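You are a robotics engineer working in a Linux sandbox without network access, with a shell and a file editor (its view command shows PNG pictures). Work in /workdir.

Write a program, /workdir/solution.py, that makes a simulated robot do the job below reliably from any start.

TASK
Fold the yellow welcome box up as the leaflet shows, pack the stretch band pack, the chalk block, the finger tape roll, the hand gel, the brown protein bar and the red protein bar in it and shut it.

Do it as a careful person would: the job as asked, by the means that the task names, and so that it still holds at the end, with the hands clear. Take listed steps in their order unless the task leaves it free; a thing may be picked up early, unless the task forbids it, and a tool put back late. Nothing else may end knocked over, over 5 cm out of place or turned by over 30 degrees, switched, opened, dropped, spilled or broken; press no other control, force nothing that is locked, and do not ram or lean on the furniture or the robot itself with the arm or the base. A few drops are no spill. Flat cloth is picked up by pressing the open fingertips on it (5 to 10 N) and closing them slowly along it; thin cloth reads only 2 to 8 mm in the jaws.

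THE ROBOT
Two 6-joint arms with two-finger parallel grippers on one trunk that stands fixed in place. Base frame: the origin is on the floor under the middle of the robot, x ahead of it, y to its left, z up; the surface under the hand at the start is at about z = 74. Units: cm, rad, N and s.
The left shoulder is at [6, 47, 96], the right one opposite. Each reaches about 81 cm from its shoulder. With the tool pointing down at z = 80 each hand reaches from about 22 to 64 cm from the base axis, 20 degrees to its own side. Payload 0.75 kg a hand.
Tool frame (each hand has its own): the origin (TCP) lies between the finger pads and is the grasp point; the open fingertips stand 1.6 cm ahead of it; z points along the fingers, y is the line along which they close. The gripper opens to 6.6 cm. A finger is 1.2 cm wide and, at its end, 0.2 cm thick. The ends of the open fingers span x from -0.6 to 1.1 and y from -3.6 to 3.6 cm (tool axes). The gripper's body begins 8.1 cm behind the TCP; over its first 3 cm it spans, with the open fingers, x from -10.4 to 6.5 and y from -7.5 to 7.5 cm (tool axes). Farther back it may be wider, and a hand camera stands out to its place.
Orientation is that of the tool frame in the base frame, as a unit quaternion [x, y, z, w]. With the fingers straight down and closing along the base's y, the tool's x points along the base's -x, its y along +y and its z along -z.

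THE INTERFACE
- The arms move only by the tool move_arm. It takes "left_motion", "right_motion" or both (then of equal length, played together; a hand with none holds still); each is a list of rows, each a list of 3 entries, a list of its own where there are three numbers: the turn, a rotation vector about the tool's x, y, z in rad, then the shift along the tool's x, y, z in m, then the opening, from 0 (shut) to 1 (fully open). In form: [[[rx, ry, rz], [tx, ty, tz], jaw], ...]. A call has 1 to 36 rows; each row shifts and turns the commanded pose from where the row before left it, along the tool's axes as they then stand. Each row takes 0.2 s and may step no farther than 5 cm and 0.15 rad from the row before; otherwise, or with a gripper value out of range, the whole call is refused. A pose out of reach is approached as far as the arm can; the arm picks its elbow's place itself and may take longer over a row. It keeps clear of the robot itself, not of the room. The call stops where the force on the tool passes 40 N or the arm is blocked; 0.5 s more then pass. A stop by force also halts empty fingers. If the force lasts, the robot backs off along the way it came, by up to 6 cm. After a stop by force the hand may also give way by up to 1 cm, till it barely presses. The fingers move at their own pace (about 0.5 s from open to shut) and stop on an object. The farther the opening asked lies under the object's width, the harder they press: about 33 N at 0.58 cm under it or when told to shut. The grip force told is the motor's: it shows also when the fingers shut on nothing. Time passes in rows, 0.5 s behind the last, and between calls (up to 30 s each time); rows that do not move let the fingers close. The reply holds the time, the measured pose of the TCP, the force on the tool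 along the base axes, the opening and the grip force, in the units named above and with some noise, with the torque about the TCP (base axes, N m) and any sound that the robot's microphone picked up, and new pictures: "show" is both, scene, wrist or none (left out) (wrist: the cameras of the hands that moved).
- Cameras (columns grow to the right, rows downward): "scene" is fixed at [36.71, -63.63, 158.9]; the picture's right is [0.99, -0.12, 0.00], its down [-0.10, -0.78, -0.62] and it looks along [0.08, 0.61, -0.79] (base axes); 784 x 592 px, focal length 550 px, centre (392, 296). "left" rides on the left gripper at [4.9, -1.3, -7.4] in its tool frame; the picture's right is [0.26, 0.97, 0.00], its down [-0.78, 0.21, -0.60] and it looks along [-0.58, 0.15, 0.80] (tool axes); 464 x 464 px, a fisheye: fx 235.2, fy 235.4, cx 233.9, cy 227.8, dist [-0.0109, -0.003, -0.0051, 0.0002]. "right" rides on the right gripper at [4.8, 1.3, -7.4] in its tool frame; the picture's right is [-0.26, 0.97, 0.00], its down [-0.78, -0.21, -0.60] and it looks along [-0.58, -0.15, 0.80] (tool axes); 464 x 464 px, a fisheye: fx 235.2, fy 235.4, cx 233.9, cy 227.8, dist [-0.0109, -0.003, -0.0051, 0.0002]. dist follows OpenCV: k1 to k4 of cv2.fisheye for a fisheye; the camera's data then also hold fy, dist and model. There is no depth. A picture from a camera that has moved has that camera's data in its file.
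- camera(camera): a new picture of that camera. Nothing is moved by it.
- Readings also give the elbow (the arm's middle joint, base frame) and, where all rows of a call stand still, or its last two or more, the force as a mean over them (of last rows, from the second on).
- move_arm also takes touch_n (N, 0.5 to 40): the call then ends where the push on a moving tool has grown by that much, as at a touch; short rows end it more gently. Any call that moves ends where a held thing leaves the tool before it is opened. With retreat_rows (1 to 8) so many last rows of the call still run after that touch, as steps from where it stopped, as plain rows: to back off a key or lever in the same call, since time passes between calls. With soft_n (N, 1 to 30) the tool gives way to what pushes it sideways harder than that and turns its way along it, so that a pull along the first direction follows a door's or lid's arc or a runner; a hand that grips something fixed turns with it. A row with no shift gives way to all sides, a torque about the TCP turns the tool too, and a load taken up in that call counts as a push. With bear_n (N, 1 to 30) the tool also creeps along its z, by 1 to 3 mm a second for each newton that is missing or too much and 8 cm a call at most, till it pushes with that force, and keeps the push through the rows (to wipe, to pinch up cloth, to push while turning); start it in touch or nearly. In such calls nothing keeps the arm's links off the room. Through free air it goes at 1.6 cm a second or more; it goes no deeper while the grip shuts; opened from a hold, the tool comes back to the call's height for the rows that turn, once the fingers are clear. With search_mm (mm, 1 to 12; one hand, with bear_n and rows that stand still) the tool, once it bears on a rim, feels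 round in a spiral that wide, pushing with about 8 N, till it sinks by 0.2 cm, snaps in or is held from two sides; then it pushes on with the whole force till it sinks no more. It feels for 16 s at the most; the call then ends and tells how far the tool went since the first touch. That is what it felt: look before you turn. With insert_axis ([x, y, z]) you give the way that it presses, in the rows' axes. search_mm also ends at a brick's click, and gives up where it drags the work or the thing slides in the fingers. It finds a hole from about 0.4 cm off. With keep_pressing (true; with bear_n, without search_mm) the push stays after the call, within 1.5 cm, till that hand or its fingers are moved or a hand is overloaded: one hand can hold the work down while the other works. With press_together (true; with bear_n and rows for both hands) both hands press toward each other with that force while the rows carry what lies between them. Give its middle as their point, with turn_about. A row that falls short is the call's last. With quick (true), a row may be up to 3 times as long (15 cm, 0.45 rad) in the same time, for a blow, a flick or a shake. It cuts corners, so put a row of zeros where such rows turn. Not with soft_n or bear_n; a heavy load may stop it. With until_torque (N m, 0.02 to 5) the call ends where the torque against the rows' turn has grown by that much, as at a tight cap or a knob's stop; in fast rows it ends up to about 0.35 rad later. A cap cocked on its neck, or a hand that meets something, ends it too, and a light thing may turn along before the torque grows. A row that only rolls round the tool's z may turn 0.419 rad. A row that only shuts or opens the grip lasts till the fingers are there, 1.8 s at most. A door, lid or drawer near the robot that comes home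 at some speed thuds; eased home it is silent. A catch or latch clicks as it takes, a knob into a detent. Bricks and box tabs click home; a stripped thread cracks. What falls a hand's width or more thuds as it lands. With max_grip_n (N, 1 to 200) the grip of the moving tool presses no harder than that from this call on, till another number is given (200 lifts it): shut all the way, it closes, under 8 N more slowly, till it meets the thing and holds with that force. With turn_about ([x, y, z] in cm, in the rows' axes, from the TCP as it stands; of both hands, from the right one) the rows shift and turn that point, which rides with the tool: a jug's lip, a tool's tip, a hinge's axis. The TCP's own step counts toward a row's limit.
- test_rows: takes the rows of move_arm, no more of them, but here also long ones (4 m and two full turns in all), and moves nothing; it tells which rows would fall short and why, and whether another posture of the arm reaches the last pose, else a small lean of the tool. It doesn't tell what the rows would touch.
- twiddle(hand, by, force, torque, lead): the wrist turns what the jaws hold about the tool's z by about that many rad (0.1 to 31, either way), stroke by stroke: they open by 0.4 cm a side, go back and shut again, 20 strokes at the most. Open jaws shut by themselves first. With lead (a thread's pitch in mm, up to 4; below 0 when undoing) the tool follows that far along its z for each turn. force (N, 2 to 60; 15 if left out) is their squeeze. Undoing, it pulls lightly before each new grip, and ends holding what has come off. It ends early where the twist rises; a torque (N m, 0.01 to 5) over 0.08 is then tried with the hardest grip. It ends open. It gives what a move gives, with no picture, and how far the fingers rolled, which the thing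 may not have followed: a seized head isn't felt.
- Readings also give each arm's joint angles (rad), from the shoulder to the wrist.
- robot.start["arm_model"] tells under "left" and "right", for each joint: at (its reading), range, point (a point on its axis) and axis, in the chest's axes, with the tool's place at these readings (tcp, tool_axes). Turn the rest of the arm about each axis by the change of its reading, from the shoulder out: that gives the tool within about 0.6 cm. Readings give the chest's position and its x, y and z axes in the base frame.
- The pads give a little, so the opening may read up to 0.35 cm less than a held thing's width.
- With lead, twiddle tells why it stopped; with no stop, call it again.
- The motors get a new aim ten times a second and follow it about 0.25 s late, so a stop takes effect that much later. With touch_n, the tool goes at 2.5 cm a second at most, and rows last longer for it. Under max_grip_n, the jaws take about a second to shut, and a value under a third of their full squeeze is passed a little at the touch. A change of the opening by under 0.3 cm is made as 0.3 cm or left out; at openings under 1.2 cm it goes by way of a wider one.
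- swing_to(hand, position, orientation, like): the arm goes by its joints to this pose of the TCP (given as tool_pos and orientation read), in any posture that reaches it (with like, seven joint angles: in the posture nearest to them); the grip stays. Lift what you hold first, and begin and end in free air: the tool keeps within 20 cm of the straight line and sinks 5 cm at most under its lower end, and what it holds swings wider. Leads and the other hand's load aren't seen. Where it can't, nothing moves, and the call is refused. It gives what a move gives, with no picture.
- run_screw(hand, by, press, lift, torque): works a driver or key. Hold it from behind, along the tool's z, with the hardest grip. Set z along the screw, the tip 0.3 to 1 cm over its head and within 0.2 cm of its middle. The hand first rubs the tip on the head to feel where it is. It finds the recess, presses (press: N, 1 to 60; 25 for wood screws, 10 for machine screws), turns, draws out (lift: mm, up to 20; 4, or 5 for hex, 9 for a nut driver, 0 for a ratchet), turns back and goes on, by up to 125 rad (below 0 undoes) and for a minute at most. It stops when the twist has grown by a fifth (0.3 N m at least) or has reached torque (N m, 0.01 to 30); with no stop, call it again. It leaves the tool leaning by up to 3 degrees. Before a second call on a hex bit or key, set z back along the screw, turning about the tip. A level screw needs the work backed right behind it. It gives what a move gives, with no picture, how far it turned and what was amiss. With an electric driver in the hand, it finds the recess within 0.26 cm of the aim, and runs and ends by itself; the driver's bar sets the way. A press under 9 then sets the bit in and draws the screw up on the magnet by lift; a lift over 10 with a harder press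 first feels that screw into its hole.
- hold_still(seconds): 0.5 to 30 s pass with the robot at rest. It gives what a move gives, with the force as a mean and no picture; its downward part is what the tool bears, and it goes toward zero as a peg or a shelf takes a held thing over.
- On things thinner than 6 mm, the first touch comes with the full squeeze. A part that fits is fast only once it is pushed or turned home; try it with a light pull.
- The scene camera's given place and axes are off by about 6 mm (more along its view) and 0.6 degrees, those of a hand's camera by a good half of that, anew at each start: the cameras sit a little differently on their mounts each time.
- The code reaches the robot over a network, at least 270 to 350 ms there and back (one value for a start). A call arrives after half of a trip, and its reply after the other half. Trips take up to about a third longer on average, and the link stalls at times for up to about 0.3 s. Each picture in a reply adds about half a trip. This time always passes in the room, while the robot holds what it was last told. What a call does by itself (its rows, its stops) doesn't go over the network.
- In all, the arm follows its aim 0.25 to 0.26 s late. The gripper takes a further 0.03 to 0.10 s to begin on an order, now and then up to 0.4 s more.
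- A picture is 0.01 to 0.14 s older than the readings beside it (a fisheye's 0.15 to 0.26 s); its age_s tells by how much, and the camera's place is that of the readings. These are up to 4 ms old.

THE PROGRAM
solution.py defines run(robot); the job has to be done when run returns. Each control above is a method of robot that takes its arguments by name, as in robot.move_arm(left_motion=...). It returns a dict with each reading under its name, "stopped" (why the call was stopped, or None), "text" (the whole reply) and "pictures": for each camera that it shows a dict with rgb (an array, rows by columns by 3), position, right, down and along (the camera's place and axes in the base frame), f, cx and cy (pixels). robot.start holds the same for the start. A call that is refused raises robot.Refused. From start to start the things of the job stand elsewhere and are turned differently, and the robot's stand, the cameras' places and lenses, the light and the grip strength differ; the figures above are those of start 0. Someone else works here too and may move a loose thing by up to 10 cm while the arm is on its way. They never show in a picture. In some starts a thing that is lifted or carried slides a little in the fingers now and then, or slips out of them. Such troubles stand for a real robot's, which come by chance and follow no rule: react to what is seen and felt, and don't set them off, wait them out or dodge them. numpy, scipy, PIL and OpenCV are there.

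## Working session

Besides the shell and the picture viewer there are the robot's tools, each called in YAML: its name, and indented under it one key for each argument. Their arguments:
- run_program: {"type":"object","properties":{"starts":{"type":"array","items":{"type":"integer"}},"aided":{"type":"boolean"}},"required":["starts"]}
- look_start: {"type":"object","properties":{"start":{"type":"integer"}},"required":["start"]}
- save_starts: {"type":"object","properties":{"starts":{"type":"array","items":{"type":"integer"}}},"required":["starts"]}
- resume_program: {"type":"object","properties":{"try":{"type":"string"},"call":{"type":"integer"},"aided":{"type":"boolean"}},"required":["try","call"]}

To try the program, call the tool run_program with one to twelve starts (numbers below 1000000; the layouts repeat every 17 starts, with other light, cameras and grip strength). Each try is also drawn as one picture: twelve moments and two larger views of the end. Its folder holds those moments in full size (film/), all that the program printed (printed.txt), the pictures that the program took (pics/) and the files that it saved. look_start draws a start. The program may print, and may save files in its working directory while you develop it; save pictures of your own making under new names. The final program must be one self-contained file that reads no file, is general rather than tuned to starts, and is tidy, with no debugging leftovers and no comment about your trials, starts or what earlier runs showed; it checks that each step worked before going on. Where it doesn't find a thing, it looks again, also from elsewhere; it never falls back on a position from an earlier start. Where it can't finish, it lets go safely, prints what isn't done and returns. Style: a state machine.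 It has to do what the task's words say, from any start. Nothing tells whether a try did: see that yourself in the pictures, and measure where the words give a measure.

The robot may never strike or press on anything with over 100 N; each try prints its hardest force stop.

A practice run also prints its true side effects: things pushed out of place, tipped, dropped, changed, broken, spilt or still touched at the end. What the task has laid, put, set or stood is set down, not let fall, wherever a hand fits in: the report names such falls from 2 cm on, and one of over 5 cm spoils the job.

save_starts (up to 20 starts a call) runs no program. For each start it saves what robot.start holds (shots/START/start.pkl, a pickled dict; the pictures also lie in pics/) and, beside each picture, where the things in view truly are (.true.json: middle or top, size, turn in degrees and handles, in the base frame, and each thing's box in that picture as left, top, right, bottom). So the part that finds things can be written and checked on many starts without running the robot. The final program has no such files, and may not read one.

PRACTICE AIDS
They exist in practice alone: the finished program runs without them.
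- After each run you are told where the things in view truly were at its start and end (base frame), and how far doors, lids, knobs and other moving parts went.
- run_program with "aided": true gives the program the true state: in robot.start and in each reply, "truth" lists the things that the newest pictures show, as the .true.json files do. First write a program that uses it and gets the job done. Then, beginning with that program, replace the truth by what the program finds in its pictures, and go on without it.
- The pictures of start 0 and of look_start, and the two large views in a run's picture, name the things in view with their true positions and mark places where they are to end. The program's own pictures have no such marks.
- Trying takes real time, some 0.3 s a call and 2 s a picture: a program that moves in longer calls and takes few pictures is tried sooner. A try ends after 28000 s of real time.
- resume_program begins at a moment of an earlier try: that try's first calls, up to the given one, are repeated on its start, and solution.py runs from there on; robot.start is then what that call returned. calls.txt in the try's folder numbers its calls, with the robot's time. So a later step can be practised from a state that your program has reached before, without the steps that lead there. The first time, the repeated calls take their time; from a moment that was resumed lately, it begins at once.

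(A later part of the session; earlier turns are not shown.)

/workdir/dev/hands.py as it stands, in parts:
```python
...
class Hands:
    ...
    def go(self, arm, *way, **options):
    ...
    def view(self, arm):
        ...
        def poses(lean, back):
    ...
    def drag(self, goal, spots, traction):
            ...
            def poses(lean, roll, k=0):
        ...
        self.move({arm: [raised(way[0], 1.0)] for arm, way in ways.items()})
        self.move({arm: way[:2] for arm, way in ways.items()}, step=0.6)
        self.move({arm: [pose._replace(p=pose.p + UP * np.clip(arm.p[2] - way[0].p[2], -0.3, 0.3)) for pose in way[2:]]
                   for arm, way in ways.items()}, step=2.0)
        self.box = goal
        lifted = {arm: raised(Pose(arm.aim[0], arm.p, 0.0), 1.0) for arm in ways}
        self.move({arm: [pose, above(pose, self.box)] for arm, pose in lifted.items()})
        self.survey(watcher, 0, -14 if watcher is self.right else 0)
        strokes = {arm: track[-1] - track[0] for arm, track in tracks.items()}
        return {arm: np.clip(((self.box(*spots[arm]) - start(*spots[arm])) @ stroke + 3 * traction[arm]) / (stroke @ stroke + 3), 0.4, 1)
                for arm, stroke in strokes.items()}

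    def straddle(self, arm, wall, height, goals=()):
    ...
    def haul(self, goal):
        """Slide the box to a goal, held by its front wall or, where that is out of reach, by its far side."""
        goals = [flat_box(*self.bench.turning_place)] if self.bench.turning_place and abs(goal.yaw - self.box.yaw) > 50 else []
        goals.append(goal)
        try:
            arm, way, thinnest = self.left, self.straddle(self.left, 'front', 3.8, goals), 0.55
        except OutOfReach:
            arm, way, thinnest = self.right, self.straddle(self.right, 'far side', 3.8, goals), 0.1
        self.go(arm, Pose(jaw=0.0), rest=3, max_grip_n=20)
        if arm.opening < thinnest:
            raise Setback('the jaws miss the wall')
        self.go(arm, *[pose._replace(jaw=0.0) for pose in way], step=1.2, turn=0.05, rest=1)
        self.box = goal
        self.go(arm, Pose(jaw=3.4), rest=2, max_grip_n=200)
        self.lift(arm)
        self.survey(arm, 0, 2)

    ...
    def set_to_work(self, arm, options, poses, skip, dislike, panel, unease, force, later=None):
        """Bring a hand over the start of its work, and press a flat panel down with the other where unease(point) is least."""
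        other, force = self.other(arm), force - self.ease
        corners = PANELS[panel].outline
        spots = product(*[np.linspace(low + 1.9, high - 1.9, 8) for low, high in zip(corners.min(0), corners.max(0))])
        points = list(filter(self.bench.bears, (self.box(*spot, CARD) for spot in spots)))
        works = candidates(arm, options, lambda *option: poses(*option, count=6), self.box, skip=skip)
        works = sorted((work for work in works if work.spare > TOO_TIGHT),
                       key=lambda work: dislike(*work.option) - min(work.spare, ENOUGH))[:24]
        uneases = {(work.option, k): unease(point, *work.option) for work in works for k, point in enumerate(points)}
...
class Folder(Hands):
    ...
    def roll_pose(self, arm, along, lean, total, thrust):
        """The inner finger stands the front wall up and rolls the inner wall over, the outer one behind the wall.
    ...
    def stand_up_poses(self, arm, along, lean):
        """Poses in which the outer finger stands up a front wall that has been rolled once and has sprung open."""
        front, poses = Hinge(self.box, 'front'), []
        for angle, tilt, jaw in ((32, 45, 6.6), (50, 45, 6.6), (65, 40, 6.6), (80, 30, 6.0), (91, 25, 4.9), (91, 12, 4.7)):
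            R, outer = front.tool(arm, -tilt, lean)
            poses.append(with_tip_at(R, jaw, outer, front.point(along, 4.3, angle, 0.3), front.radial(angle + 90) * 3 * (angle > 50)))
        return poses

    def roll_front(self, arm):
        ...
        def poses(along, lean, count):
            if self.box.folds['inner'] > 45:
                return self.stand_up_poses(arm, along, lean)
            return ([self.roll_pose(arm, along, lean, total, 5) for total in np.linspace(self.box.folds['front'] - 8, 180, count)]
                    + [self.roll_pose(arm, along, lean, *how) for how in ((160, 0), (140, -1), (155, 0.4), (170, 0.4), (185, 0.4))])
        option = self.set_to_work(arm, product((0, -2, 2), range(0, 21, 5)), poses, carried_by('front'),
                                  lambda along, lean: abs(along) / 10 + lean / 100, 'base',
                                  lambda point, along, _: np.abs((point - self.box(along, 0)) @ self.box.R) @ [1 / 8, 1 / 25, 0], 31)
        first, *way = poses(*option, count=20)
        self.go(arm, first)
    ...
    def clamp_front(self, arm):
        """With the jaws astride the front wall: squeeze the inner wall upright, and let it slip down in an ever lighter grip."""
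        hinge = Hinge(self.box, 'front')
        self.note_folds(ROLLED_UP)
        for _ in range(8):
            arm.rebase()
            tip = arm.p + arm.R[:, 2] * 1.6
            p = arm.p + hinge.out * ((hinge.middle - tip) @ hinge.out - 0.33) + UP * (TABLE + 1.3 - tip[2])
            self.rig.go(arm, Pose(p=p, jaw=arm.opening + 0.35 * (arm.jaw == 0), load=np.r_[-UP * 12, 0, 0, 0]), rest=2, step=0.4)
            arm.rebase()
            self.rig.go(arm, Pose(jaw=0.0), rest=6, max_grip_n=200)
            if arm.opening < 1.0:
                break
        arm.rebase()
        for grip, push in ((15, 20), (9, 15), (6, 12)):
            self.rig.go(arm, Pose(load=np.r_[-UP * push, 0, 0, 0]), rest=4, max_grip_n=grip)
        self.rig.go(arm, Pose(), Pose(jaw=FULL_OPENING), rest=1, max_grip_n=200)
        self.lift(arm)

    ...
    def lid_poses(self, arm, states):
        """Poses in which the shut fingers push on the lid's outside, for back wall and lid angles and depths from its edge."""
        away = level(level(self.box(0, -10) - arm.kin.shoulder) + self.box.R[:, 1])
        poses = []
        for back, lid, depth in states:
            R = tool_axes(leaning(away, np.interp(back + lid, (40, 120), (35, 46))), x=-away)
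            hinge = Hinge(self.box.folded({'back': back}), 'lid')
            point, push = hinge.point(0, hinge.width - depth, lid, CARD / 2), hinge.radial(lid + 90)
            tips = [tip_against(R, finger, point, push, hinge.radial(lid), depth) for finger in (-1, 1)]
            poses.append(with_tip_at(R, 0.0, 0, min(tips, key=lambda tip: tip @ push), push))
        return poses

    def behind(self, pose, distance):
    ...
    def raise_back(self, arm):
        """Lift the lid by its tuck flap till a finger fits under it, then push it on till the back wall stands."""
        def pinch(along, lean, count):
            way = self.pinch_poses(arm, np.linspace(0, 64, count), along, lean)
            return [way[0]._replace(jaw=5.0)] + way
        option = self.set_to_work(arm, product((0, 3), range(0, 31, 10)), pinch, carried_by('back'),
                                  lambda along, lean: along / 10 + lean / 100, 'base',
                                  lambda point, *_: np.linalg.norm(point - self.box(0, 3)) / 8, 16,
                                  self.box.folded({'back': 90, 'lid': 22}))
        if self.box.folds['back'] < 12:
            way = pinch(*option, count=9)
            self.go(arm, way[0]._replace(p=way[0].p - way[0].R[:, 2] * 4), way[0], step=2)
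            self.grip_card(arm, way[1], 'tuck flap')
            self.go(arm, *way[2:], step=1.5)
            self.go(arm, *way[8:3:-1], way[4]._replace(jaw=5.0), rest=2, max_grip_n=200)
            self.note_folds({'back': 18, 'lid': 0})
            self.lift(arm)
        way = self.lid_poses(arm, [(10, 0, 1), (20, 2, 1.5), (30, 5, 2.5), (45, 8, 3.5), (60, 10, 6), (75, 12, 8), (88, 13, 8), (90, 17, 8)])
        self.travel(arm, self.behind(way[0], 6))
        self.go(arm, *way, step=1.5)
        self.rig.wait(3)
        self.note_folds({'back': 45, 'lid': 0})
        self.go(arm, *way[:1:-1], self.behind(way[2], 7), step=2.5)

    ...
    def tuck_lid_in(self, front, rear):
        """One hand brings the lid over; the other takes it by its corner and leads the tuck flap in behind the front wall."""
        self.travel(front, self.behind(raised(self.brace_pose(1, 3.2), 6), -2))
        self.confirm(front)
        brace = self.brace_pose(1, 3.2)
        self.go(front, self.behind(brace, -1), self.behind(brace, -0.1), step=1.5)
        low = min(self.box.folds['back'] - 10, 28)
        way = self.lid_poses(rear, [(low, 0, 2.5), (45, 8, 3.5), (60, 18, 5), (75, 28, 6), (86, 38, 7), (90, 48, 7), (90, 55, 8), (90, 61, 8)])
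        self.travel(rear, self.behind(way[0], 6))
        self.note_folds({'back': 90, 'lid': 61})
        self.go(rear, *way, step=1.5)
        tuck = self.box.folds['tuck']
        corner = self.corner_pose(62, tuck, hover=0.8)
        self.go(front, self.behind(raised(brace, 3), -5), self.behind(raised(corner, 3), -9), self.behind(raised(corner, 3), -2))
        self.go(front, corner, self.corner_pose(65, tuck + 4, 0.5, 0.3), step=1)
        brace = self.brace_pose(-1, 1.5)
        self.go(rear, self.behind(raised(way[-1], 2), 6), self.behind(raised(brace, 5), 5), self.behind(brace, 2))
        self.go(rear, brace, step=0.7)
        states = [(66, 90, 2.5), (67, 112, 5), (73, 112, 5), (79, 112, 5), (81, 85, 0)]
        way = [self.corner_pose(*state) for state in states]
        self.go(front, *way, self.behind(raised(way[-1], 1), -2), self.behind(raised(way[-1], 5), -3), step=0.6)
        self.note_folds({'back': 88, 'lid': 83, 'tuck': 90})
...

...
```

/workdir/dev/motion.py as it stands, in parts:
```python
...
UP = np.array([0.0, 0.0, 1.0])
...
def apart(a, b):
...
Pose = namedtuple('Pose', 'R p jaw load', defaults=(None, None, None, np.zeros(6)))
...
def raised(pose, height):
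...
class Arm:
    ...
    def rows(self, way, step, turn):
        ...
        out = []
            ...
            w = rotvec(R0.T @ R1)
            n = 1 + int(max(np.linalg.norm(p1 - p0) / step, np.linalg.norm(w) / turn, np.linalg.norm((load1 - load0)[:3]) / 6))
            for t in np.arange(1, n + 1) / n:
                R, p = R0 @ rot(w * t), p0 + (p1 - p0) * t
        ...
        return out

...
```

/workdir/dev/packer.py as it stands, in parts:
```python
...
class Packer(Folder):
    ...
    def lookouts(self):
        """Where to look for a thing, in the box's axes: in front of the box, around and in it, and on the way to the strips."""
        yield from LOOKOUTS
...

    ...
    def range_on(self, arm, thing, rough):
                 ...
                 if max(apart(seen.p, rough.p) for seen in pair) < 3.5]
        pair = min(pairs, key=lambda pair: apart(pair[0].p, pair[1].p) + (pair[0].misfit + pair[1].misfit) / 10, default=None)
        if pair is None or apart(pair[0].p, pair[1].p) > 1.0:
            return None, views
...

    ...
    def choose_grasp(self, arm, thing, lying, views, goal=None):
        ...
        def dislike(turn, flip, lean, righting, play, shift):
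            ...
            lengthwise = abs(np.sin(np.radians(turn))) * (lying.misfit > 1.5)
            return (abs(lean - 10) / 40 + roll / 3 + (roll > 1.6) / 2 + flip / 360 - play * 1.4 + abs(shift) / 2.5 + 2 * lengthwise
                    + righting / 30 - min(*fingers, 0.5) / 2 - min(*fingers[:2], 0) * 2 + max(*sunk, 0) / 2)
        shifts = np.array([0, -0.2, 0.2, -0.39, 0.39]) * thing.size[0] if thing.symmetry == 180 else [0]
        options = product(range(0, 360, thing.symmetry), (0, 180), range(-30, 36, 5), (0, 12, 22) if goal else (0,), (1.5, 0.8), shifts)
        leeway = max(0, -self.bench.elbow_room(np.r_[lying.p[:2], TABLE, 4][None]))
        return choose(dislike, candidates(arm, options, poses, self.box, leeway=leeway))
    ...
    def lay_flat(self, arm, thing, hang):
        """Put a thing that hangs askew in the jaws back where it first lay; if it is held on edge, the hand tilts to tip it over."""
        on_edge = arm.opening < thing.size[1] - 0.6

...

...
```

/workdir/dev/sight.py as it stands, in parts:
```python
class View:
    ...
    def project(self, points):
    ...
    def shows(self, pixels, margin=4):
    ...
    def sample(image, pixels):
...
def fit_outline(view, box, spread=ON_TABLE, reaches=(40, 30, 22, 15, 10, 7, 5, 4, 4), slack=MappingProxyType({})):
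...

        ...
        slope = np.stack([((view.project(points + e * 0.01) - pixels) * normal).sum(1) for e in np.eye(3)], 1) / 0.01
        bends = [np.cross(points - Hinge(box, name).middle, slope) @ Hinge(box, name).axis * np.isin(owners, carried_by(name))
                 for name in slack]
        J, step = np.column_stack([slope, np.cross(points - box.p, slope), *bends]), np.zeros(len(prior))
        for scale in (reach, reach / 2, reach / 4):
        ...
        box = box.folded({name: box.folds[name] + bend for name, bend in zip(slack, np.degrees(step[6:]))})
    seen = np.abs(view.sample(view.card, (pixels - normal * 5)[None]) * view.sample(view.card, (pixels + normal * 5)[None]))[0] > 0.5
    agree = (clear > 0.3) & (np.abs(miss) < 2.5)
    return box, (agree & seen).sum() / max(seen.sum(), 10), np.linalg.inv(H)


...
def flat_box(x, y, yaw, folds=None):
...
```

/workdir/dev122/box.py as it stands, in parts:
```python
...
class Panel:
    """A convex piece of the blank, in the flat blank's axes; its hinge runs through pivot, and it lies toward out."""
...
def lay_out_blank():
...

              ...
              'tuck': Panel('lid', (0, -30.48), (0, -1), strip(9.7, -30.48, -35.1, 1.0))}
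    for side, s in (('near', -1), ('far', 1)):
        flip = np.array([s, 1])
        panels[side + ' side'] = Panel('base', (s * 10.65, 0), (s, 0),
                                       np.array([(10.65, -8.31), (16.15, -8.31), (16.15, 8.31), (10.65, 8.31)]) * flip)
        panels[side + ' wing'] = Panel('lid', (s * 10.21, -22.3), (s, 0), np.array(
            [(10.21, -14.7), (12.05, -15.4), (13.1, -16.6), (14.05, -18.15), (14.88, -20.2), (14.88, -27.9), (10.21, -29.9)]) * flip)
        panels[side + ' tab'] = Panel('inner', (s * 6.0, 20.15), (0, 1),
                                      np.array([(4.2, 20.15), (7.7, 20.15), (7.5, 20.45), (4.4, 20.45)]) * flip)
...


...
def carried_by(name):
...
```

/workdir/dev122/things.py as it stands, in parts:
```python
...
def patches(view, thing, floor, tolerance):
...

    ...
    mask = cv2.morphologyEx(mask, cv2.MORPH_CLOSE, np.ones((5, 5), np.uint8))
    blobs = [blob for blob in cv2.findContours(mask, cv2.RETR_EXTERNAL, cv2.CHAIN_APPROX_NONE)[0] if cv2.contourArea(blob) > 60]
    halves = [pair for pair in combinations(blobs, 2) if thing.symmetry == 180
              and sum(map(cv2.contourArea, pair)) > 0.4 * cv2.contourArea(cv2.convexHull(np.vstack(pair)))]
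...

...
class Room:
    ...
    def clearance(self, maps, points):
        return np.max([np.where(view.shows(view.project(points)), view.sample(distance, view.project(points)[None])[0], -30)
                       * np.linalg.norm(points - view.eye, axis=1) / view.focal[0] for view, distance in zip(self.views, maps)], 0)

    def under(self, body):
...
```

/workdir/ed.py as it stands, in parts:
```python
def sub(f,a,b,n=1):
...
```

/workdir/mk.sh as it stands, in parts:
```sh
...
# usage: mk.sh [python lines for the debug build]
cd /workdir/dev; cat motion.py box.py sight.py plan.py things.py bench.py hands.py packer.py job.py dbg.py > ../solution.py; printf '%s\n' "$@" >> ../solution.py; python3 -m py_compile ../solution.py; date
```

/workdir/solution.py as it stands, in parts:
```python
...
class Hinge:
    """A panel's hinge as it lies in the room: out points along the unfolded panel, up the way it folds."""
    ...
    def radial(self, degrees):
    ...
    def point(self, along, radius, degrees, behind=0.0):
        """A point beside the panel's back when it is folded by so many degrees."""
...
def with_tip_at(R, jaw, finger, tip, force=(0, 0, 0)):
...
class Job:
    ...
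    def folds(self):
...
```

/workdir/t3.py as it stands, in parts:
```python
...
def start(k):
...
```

```bash
cd /workdir && python3 - <<'P'
from ed import sub
sub('motion.py',"""            n = 1 + int(max(np.linalg.norm(p1 - p0) / step, np.linalg.norm(w) / turn, np.linalg.norm((load1 - load0)[:3]) / 6))
""","""            n = 1 + int(np.linalg.norm([(p1 - p0) / step, w / turn, (load1 - load0)[:3] / 6], axis=1).max())
""")
sub('box.py',"""        panels[side + ' wing'] = Panel('lid', (s * 10.21, -22.3), (s, 0), np.array(
            [(10.21, -14.7), (12.05, -15.4), (13.1, -16.6), (14.05, -18.15), (14.88, -20.2), (14.88, -27.9), (10.21, -29.9)]) * flip)
""","""        panels[side + ' wing'] = Panel('lid', (s * 10.21, -22.3), (s, 0), wing * flip)
""")
sub('box.py',"""    for side, s in (('near', -1), ('far', 1)):
""","""    wing = [(10.21, -14.7), (12.05, -15.4), (13.1, -16.6), (14.05, -18.15), (14.88, -20.2), (14.88, -27.9), (10.21, -29.9)]
    for side, s in (('near', -1), ('far', 1)):
""")
sub('sight.py',"""        bends = [np.cross(points - Hinge(box, name).middle, slope) @ Hinge(box, name).axis * np.isin(owners, carried_by(name))
                 for name in slack]
""","""        bends = [np.cross(points - Hinge(box, name).middle, slope) @ Hinge(box, name).axis
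                 * np.isin(owners, carried_by(name)) for name in slack]
""")
sub('sight.py',"""    seen = np.abs(view.sample(view.card, (pixels - normal * 5)[None]) * view.sample(view.card, (pixels + normal * 5)[None]))[0] > 0.5
""","""    seen = np.abs(view.sample(view.card, np.stack([pixels - normal * 5, pixels + normal * 5])).prod(0)) > 0.5
""")
sub('things.py',"""    blobs = [blob for blob in cv2.findContours(mask, cv2.RETR_EXTERNAL, cv2.CHAIN_APPROX_NONE)[0] if cv2.contourArea(blob) > 60]
""","""    contours, _ = cv2.findContours(mask, cv2.RETR_EXTERNAL, cv2.CHAIN_APPROX_NONE)
    blobs = [blob for blob in contours if cv2.contourArea(blob) > 60]
""")
sub('things.py',"""        return np.max([np.where(view.shows(view.project(points)), view.sample(distance, view.project(points)[None])[0], -30)
                       * np.linalg.norm(points - view.eye, axis=1) / view.focal[0] for view, distance in zip(self.views, maps)], 0)
""","""        def in_cm(view, distance):
            pixels, scale = view.project(points), np.linalg.norm(points - view.eye, axis=1) / view.focal[0]
            return np.where(view.shows(pixels), view.sample(distance, pixels[None])[0], -30) * scale
        return np.max(list(map(in_cm, self.views, maps)), 0)
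""")
sub('hands.py',"""        The card follows only a share {arm: traction} of a finger's way, so the fingers go farther. Gives the shares found.\"\"\"""","""        It follows only a share {arm: traction} of a finger's way, so the fingers go farther. Gives the shares found.\"\"\"""")
sub('hands.py',"""        strokes = {arm: track[-1] - track[0] for arm, track in tracks.items()}
        return {arm: np.clip(((self.box(*spots[arm]) - start(*spots[arm])) @ stroke + 3 * traction[arm]) / (stroke @ stroke + 3), 0.4, 1)
                for arm, stroke in strokes.items()}
""","""
        def share(arm):
            stroke, followed = tracks[arm][-1] - tracks[arm][0], self.box(*spots[arm]) - start(*spots[arm])
            return np.clip((followed @ stroke + 3 * traction[arm]) / (stroke @ stroke + 3), 0.4, 1)
        return {arm: share(arm) for arm in spots}
""")
sub('hands.py',"""        goals = [flat_box(*self.bench.turning_place)] if self.bench.turning_place and abs(goal.yaw - self.box.yaw) > 50 else []
        goals.append(goal)
""","""        goals = [goal]
        if self.bench.turning_place and abs(goal.yaw - self.box.yaw) > 50:
            goals.insert(0, flat_box(*self.bench.turning_place))
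""")
sub('hands.py',"Bring a hand over the start of its work, and press a flat panel down with the other where unease(point) is least.","Bring a hand over the start of its work; the other presses a flat panel down where unease(point) is least.")
sub('hands.py',"""            poses.append(with_tip_at(R, jaw, outer, front.point(along, 4.3, angle, 0.3), front.radial(angle + 90) * 3 * (angle > 50)))
""","""            push = front.radial(angle + 90) * 3 * (angle > 50)
            poses.append(with_tip_at(R, jaw, outer, front.point(along, 4.3, angle, 0.3), push))
""")
sub('hands.py',"""            return ([self.roll_pose(arm, along, lean, total, 5) for total in np.linspace(self.box.folds['front'] - 8, 180, count)]
                    + [self.roll_pose(arm, along, lean, *how) for how in ((160, 0), (140, -1), (155, 0.4), (170, 0.4), (185, 0.4))])
        option = self.set_to_work(arm, product((0, -2, 2), range(0, 21, 5)), poses, carried_by('front'),
                                  lambda along, lean: abs(along) / 10 + lean / 100, 'base',
                                  lambda point, along, _: np.abs((point - self.box(along, 0)) @ self.box.R) @ [1 / 8, 1 / 25, 0], 31)
""","""            firm = [(total, 5) for total in np.linspace(self.box.folds['front'] - 8, 180, count)]
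            eased = [(160, 0), (140, -1), (155, 0.4), (170, 0.4), (185, 0.4)]
            return [self.roll_pose(arm, along, lean, *how) for how in firm + eased]

        def unease(point, along, _):
            return np.abs((point - self.box(along, 0)) @ self.box.R) @ [1 / 8, 1 / 25, 0]
        option = self.set_to_work(arm, product((0, -2, 2), range(0, 21, 5)), poses, carried_by('front'),
                                  lambda along, lean: abs(along) / 10 + lean / 100, 'base', unease, 31)
""")
sub('hands.py',"With the jaws astride the front wall: squeeze the inner wall upright, and let it slip down in an ever lighter grip.","With the jaws astride the front wall: squeeze the inner wall upright, and let it slip down in an easing grip.")
sub('hands.py',"""            self.rig.go(arm, Pose(p=p, jaw=arm.opening + 0.35 * (arm.jaw == 0), load=np.r_[-UP * 12, 0, 0, 0]), rest=2, step=0.4)
""","""            jaw = arm.opening + 0.35 * (arm.jaw == 0)
            self.rig.go(arm, Pose(p=p, jaw=jaw, load=np.r_[-UP * 12, 0, 0, 0]), rest=2, step=0.4)
""")
sub('hands.py',"Poses in which the shut fingers push on the lid's outside, for back wall and lid angles and depths from its edge.","Poses in which the shut fingers push on the lid's outside; a state is (back wall, lid, depth from its edge).")
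sub('hands.py',"""        way = self.lid_poses(arm, [(10, 0, 1), (20, 2, 1.5), (30, 5, 2.5), (45, 8, 3.5), (60, 10, 6), (75, 12, 8), (88, 13, 8), (90, 17, 8)])
""","""        way = self.lid_poses(arm, [(10, 0, 1), (20, 2, 1.5), (30, 5, 2.5), (45, 8, 3.5),
                                   (60, 10, 6), (75, 12, 8), (88, 13, 8), (90, 17, 8)])
""")
sub('hands.py',"One hand brings the lid over; the other takes it by its corner and leads the tuck flap in behind the front wall.","One hand brings the lid over; the other takes its corner and leads the tuck flap in behind the front wall.")
sub('hands.py',"""        way = self.lid_poses(rear, [(low, 0, 2.5), (45, 8, 3.5), (60, 18, 5), (75, 28, 6), (86, 38, 7), (90, 48, 7), (90, 55, 8), (90, 61, 8)])
""","""        way = self.lid_poses(rear, [(low, 0, 2.5), (45, 8, 3.5), (60, 18, 5), (75, 28, 6),
                                    (86, 38, 7), (90, 48, 7), (90, 55, 8), (90, 61, 8)])
""")
sub('hands.py',"""        self.go(front, self.behind(raised(brace, 3), -5), self.behind(raised(corner, 3), -9), self.behind(raised(corner, 3), -2))
""","""        self.go(front, *[self.behind(raised(pose, 3), -ahead) for pose, ahead in ((brace, 5), (corner, 9), (corner, 2))])
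""")
sub('packer.py',"Where to look for a thing, in the box's axes: in front of the box, around and in it, and on the way to the strips.","Where to look for a thing, in the box's axes: before the box, around and in it, and on the way to the strips.")
sub('packer.py',"""        pair = min(pairs, key=lambda pair: apart(pair[0].p, pair[1].p) + (pair[0].misfit + pair[1].misfit) / 10, default=None)
""","""        pair = min(pairs, key=lambda two: apart(two[0].p, two[1].p) + (two[0].misfit + two[1].misfit) / 10, default=None)
""")
sub('packer.py',"""            return (abs(lean - 10) / 40 + roll / 3 + (roll > 1.6) / 2 + flip / 360 - play * 1.4 + abs(shift) / 2.5 + 2 * lengthwise
                    + righting / 30 - min(*fingers, 0.5) / 2 - min(*fingers[:2], 0) * 2 + max(*sunk, 0) / 2)
        shifts = np.array([0, -0.2, 0.2, -0.39, 0.39]) * thing.size[0] if thing.symmetry == 180 else [0]
        options = product(range(0, 360, thing.symmetry), (0, 180), range(-30, 36, 5), (0, 12, 22) if goal else (0,), (1.5, 0.8), shifts)
""","""            awkward = abs(lean - 10) / 40 + roll / 3 + (roll > 1.6) / 2 + flip / 360 + righting / 30
            insecure = abs(shift) / 2.5 + 2 * lengthwise - play * 1.4
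            cramped = max(*sunk, 0) / 2 - min(*fingers, 0.5) / 2 - min(*fingers[:2], 0) * 2
            return awkward + insecure + cramped
        shifts = np.array([0, -0.2, 0.2, -0.39, 0.39]) * thing.size[0] if thing.symmetry == 180 else [0]
        rightings = (0, 12, 22) if goal else (0,)
        options = product(range(0, 360, thing.symmetry), (0, 180), range(-30, 36, 5), rightings, (1.5, 0.8), shifts)
""")
sub('packer.py',"Put a thing that hangs askew in the jaws back where it first lay; if it is held on edge, the hand tilts to tip it over.","Put a thing that hangs askew in the jaws back where it first lay; one that is held on edge is tipped over.")
P
./fin.sh; awk 'length>125{print FILENAME":"FNR": "length": "$0}' solution.py | cut -c1-190; python3 unused.py; ./mk.sh
```

```text
  2155  12836 106587 ../solution.py
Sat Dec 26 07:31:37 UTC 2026
unused def __call__
no self pressing
no self edge_pose
no self seen_again
no self room_beside
no self slide
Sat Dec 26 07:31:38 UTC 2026
```

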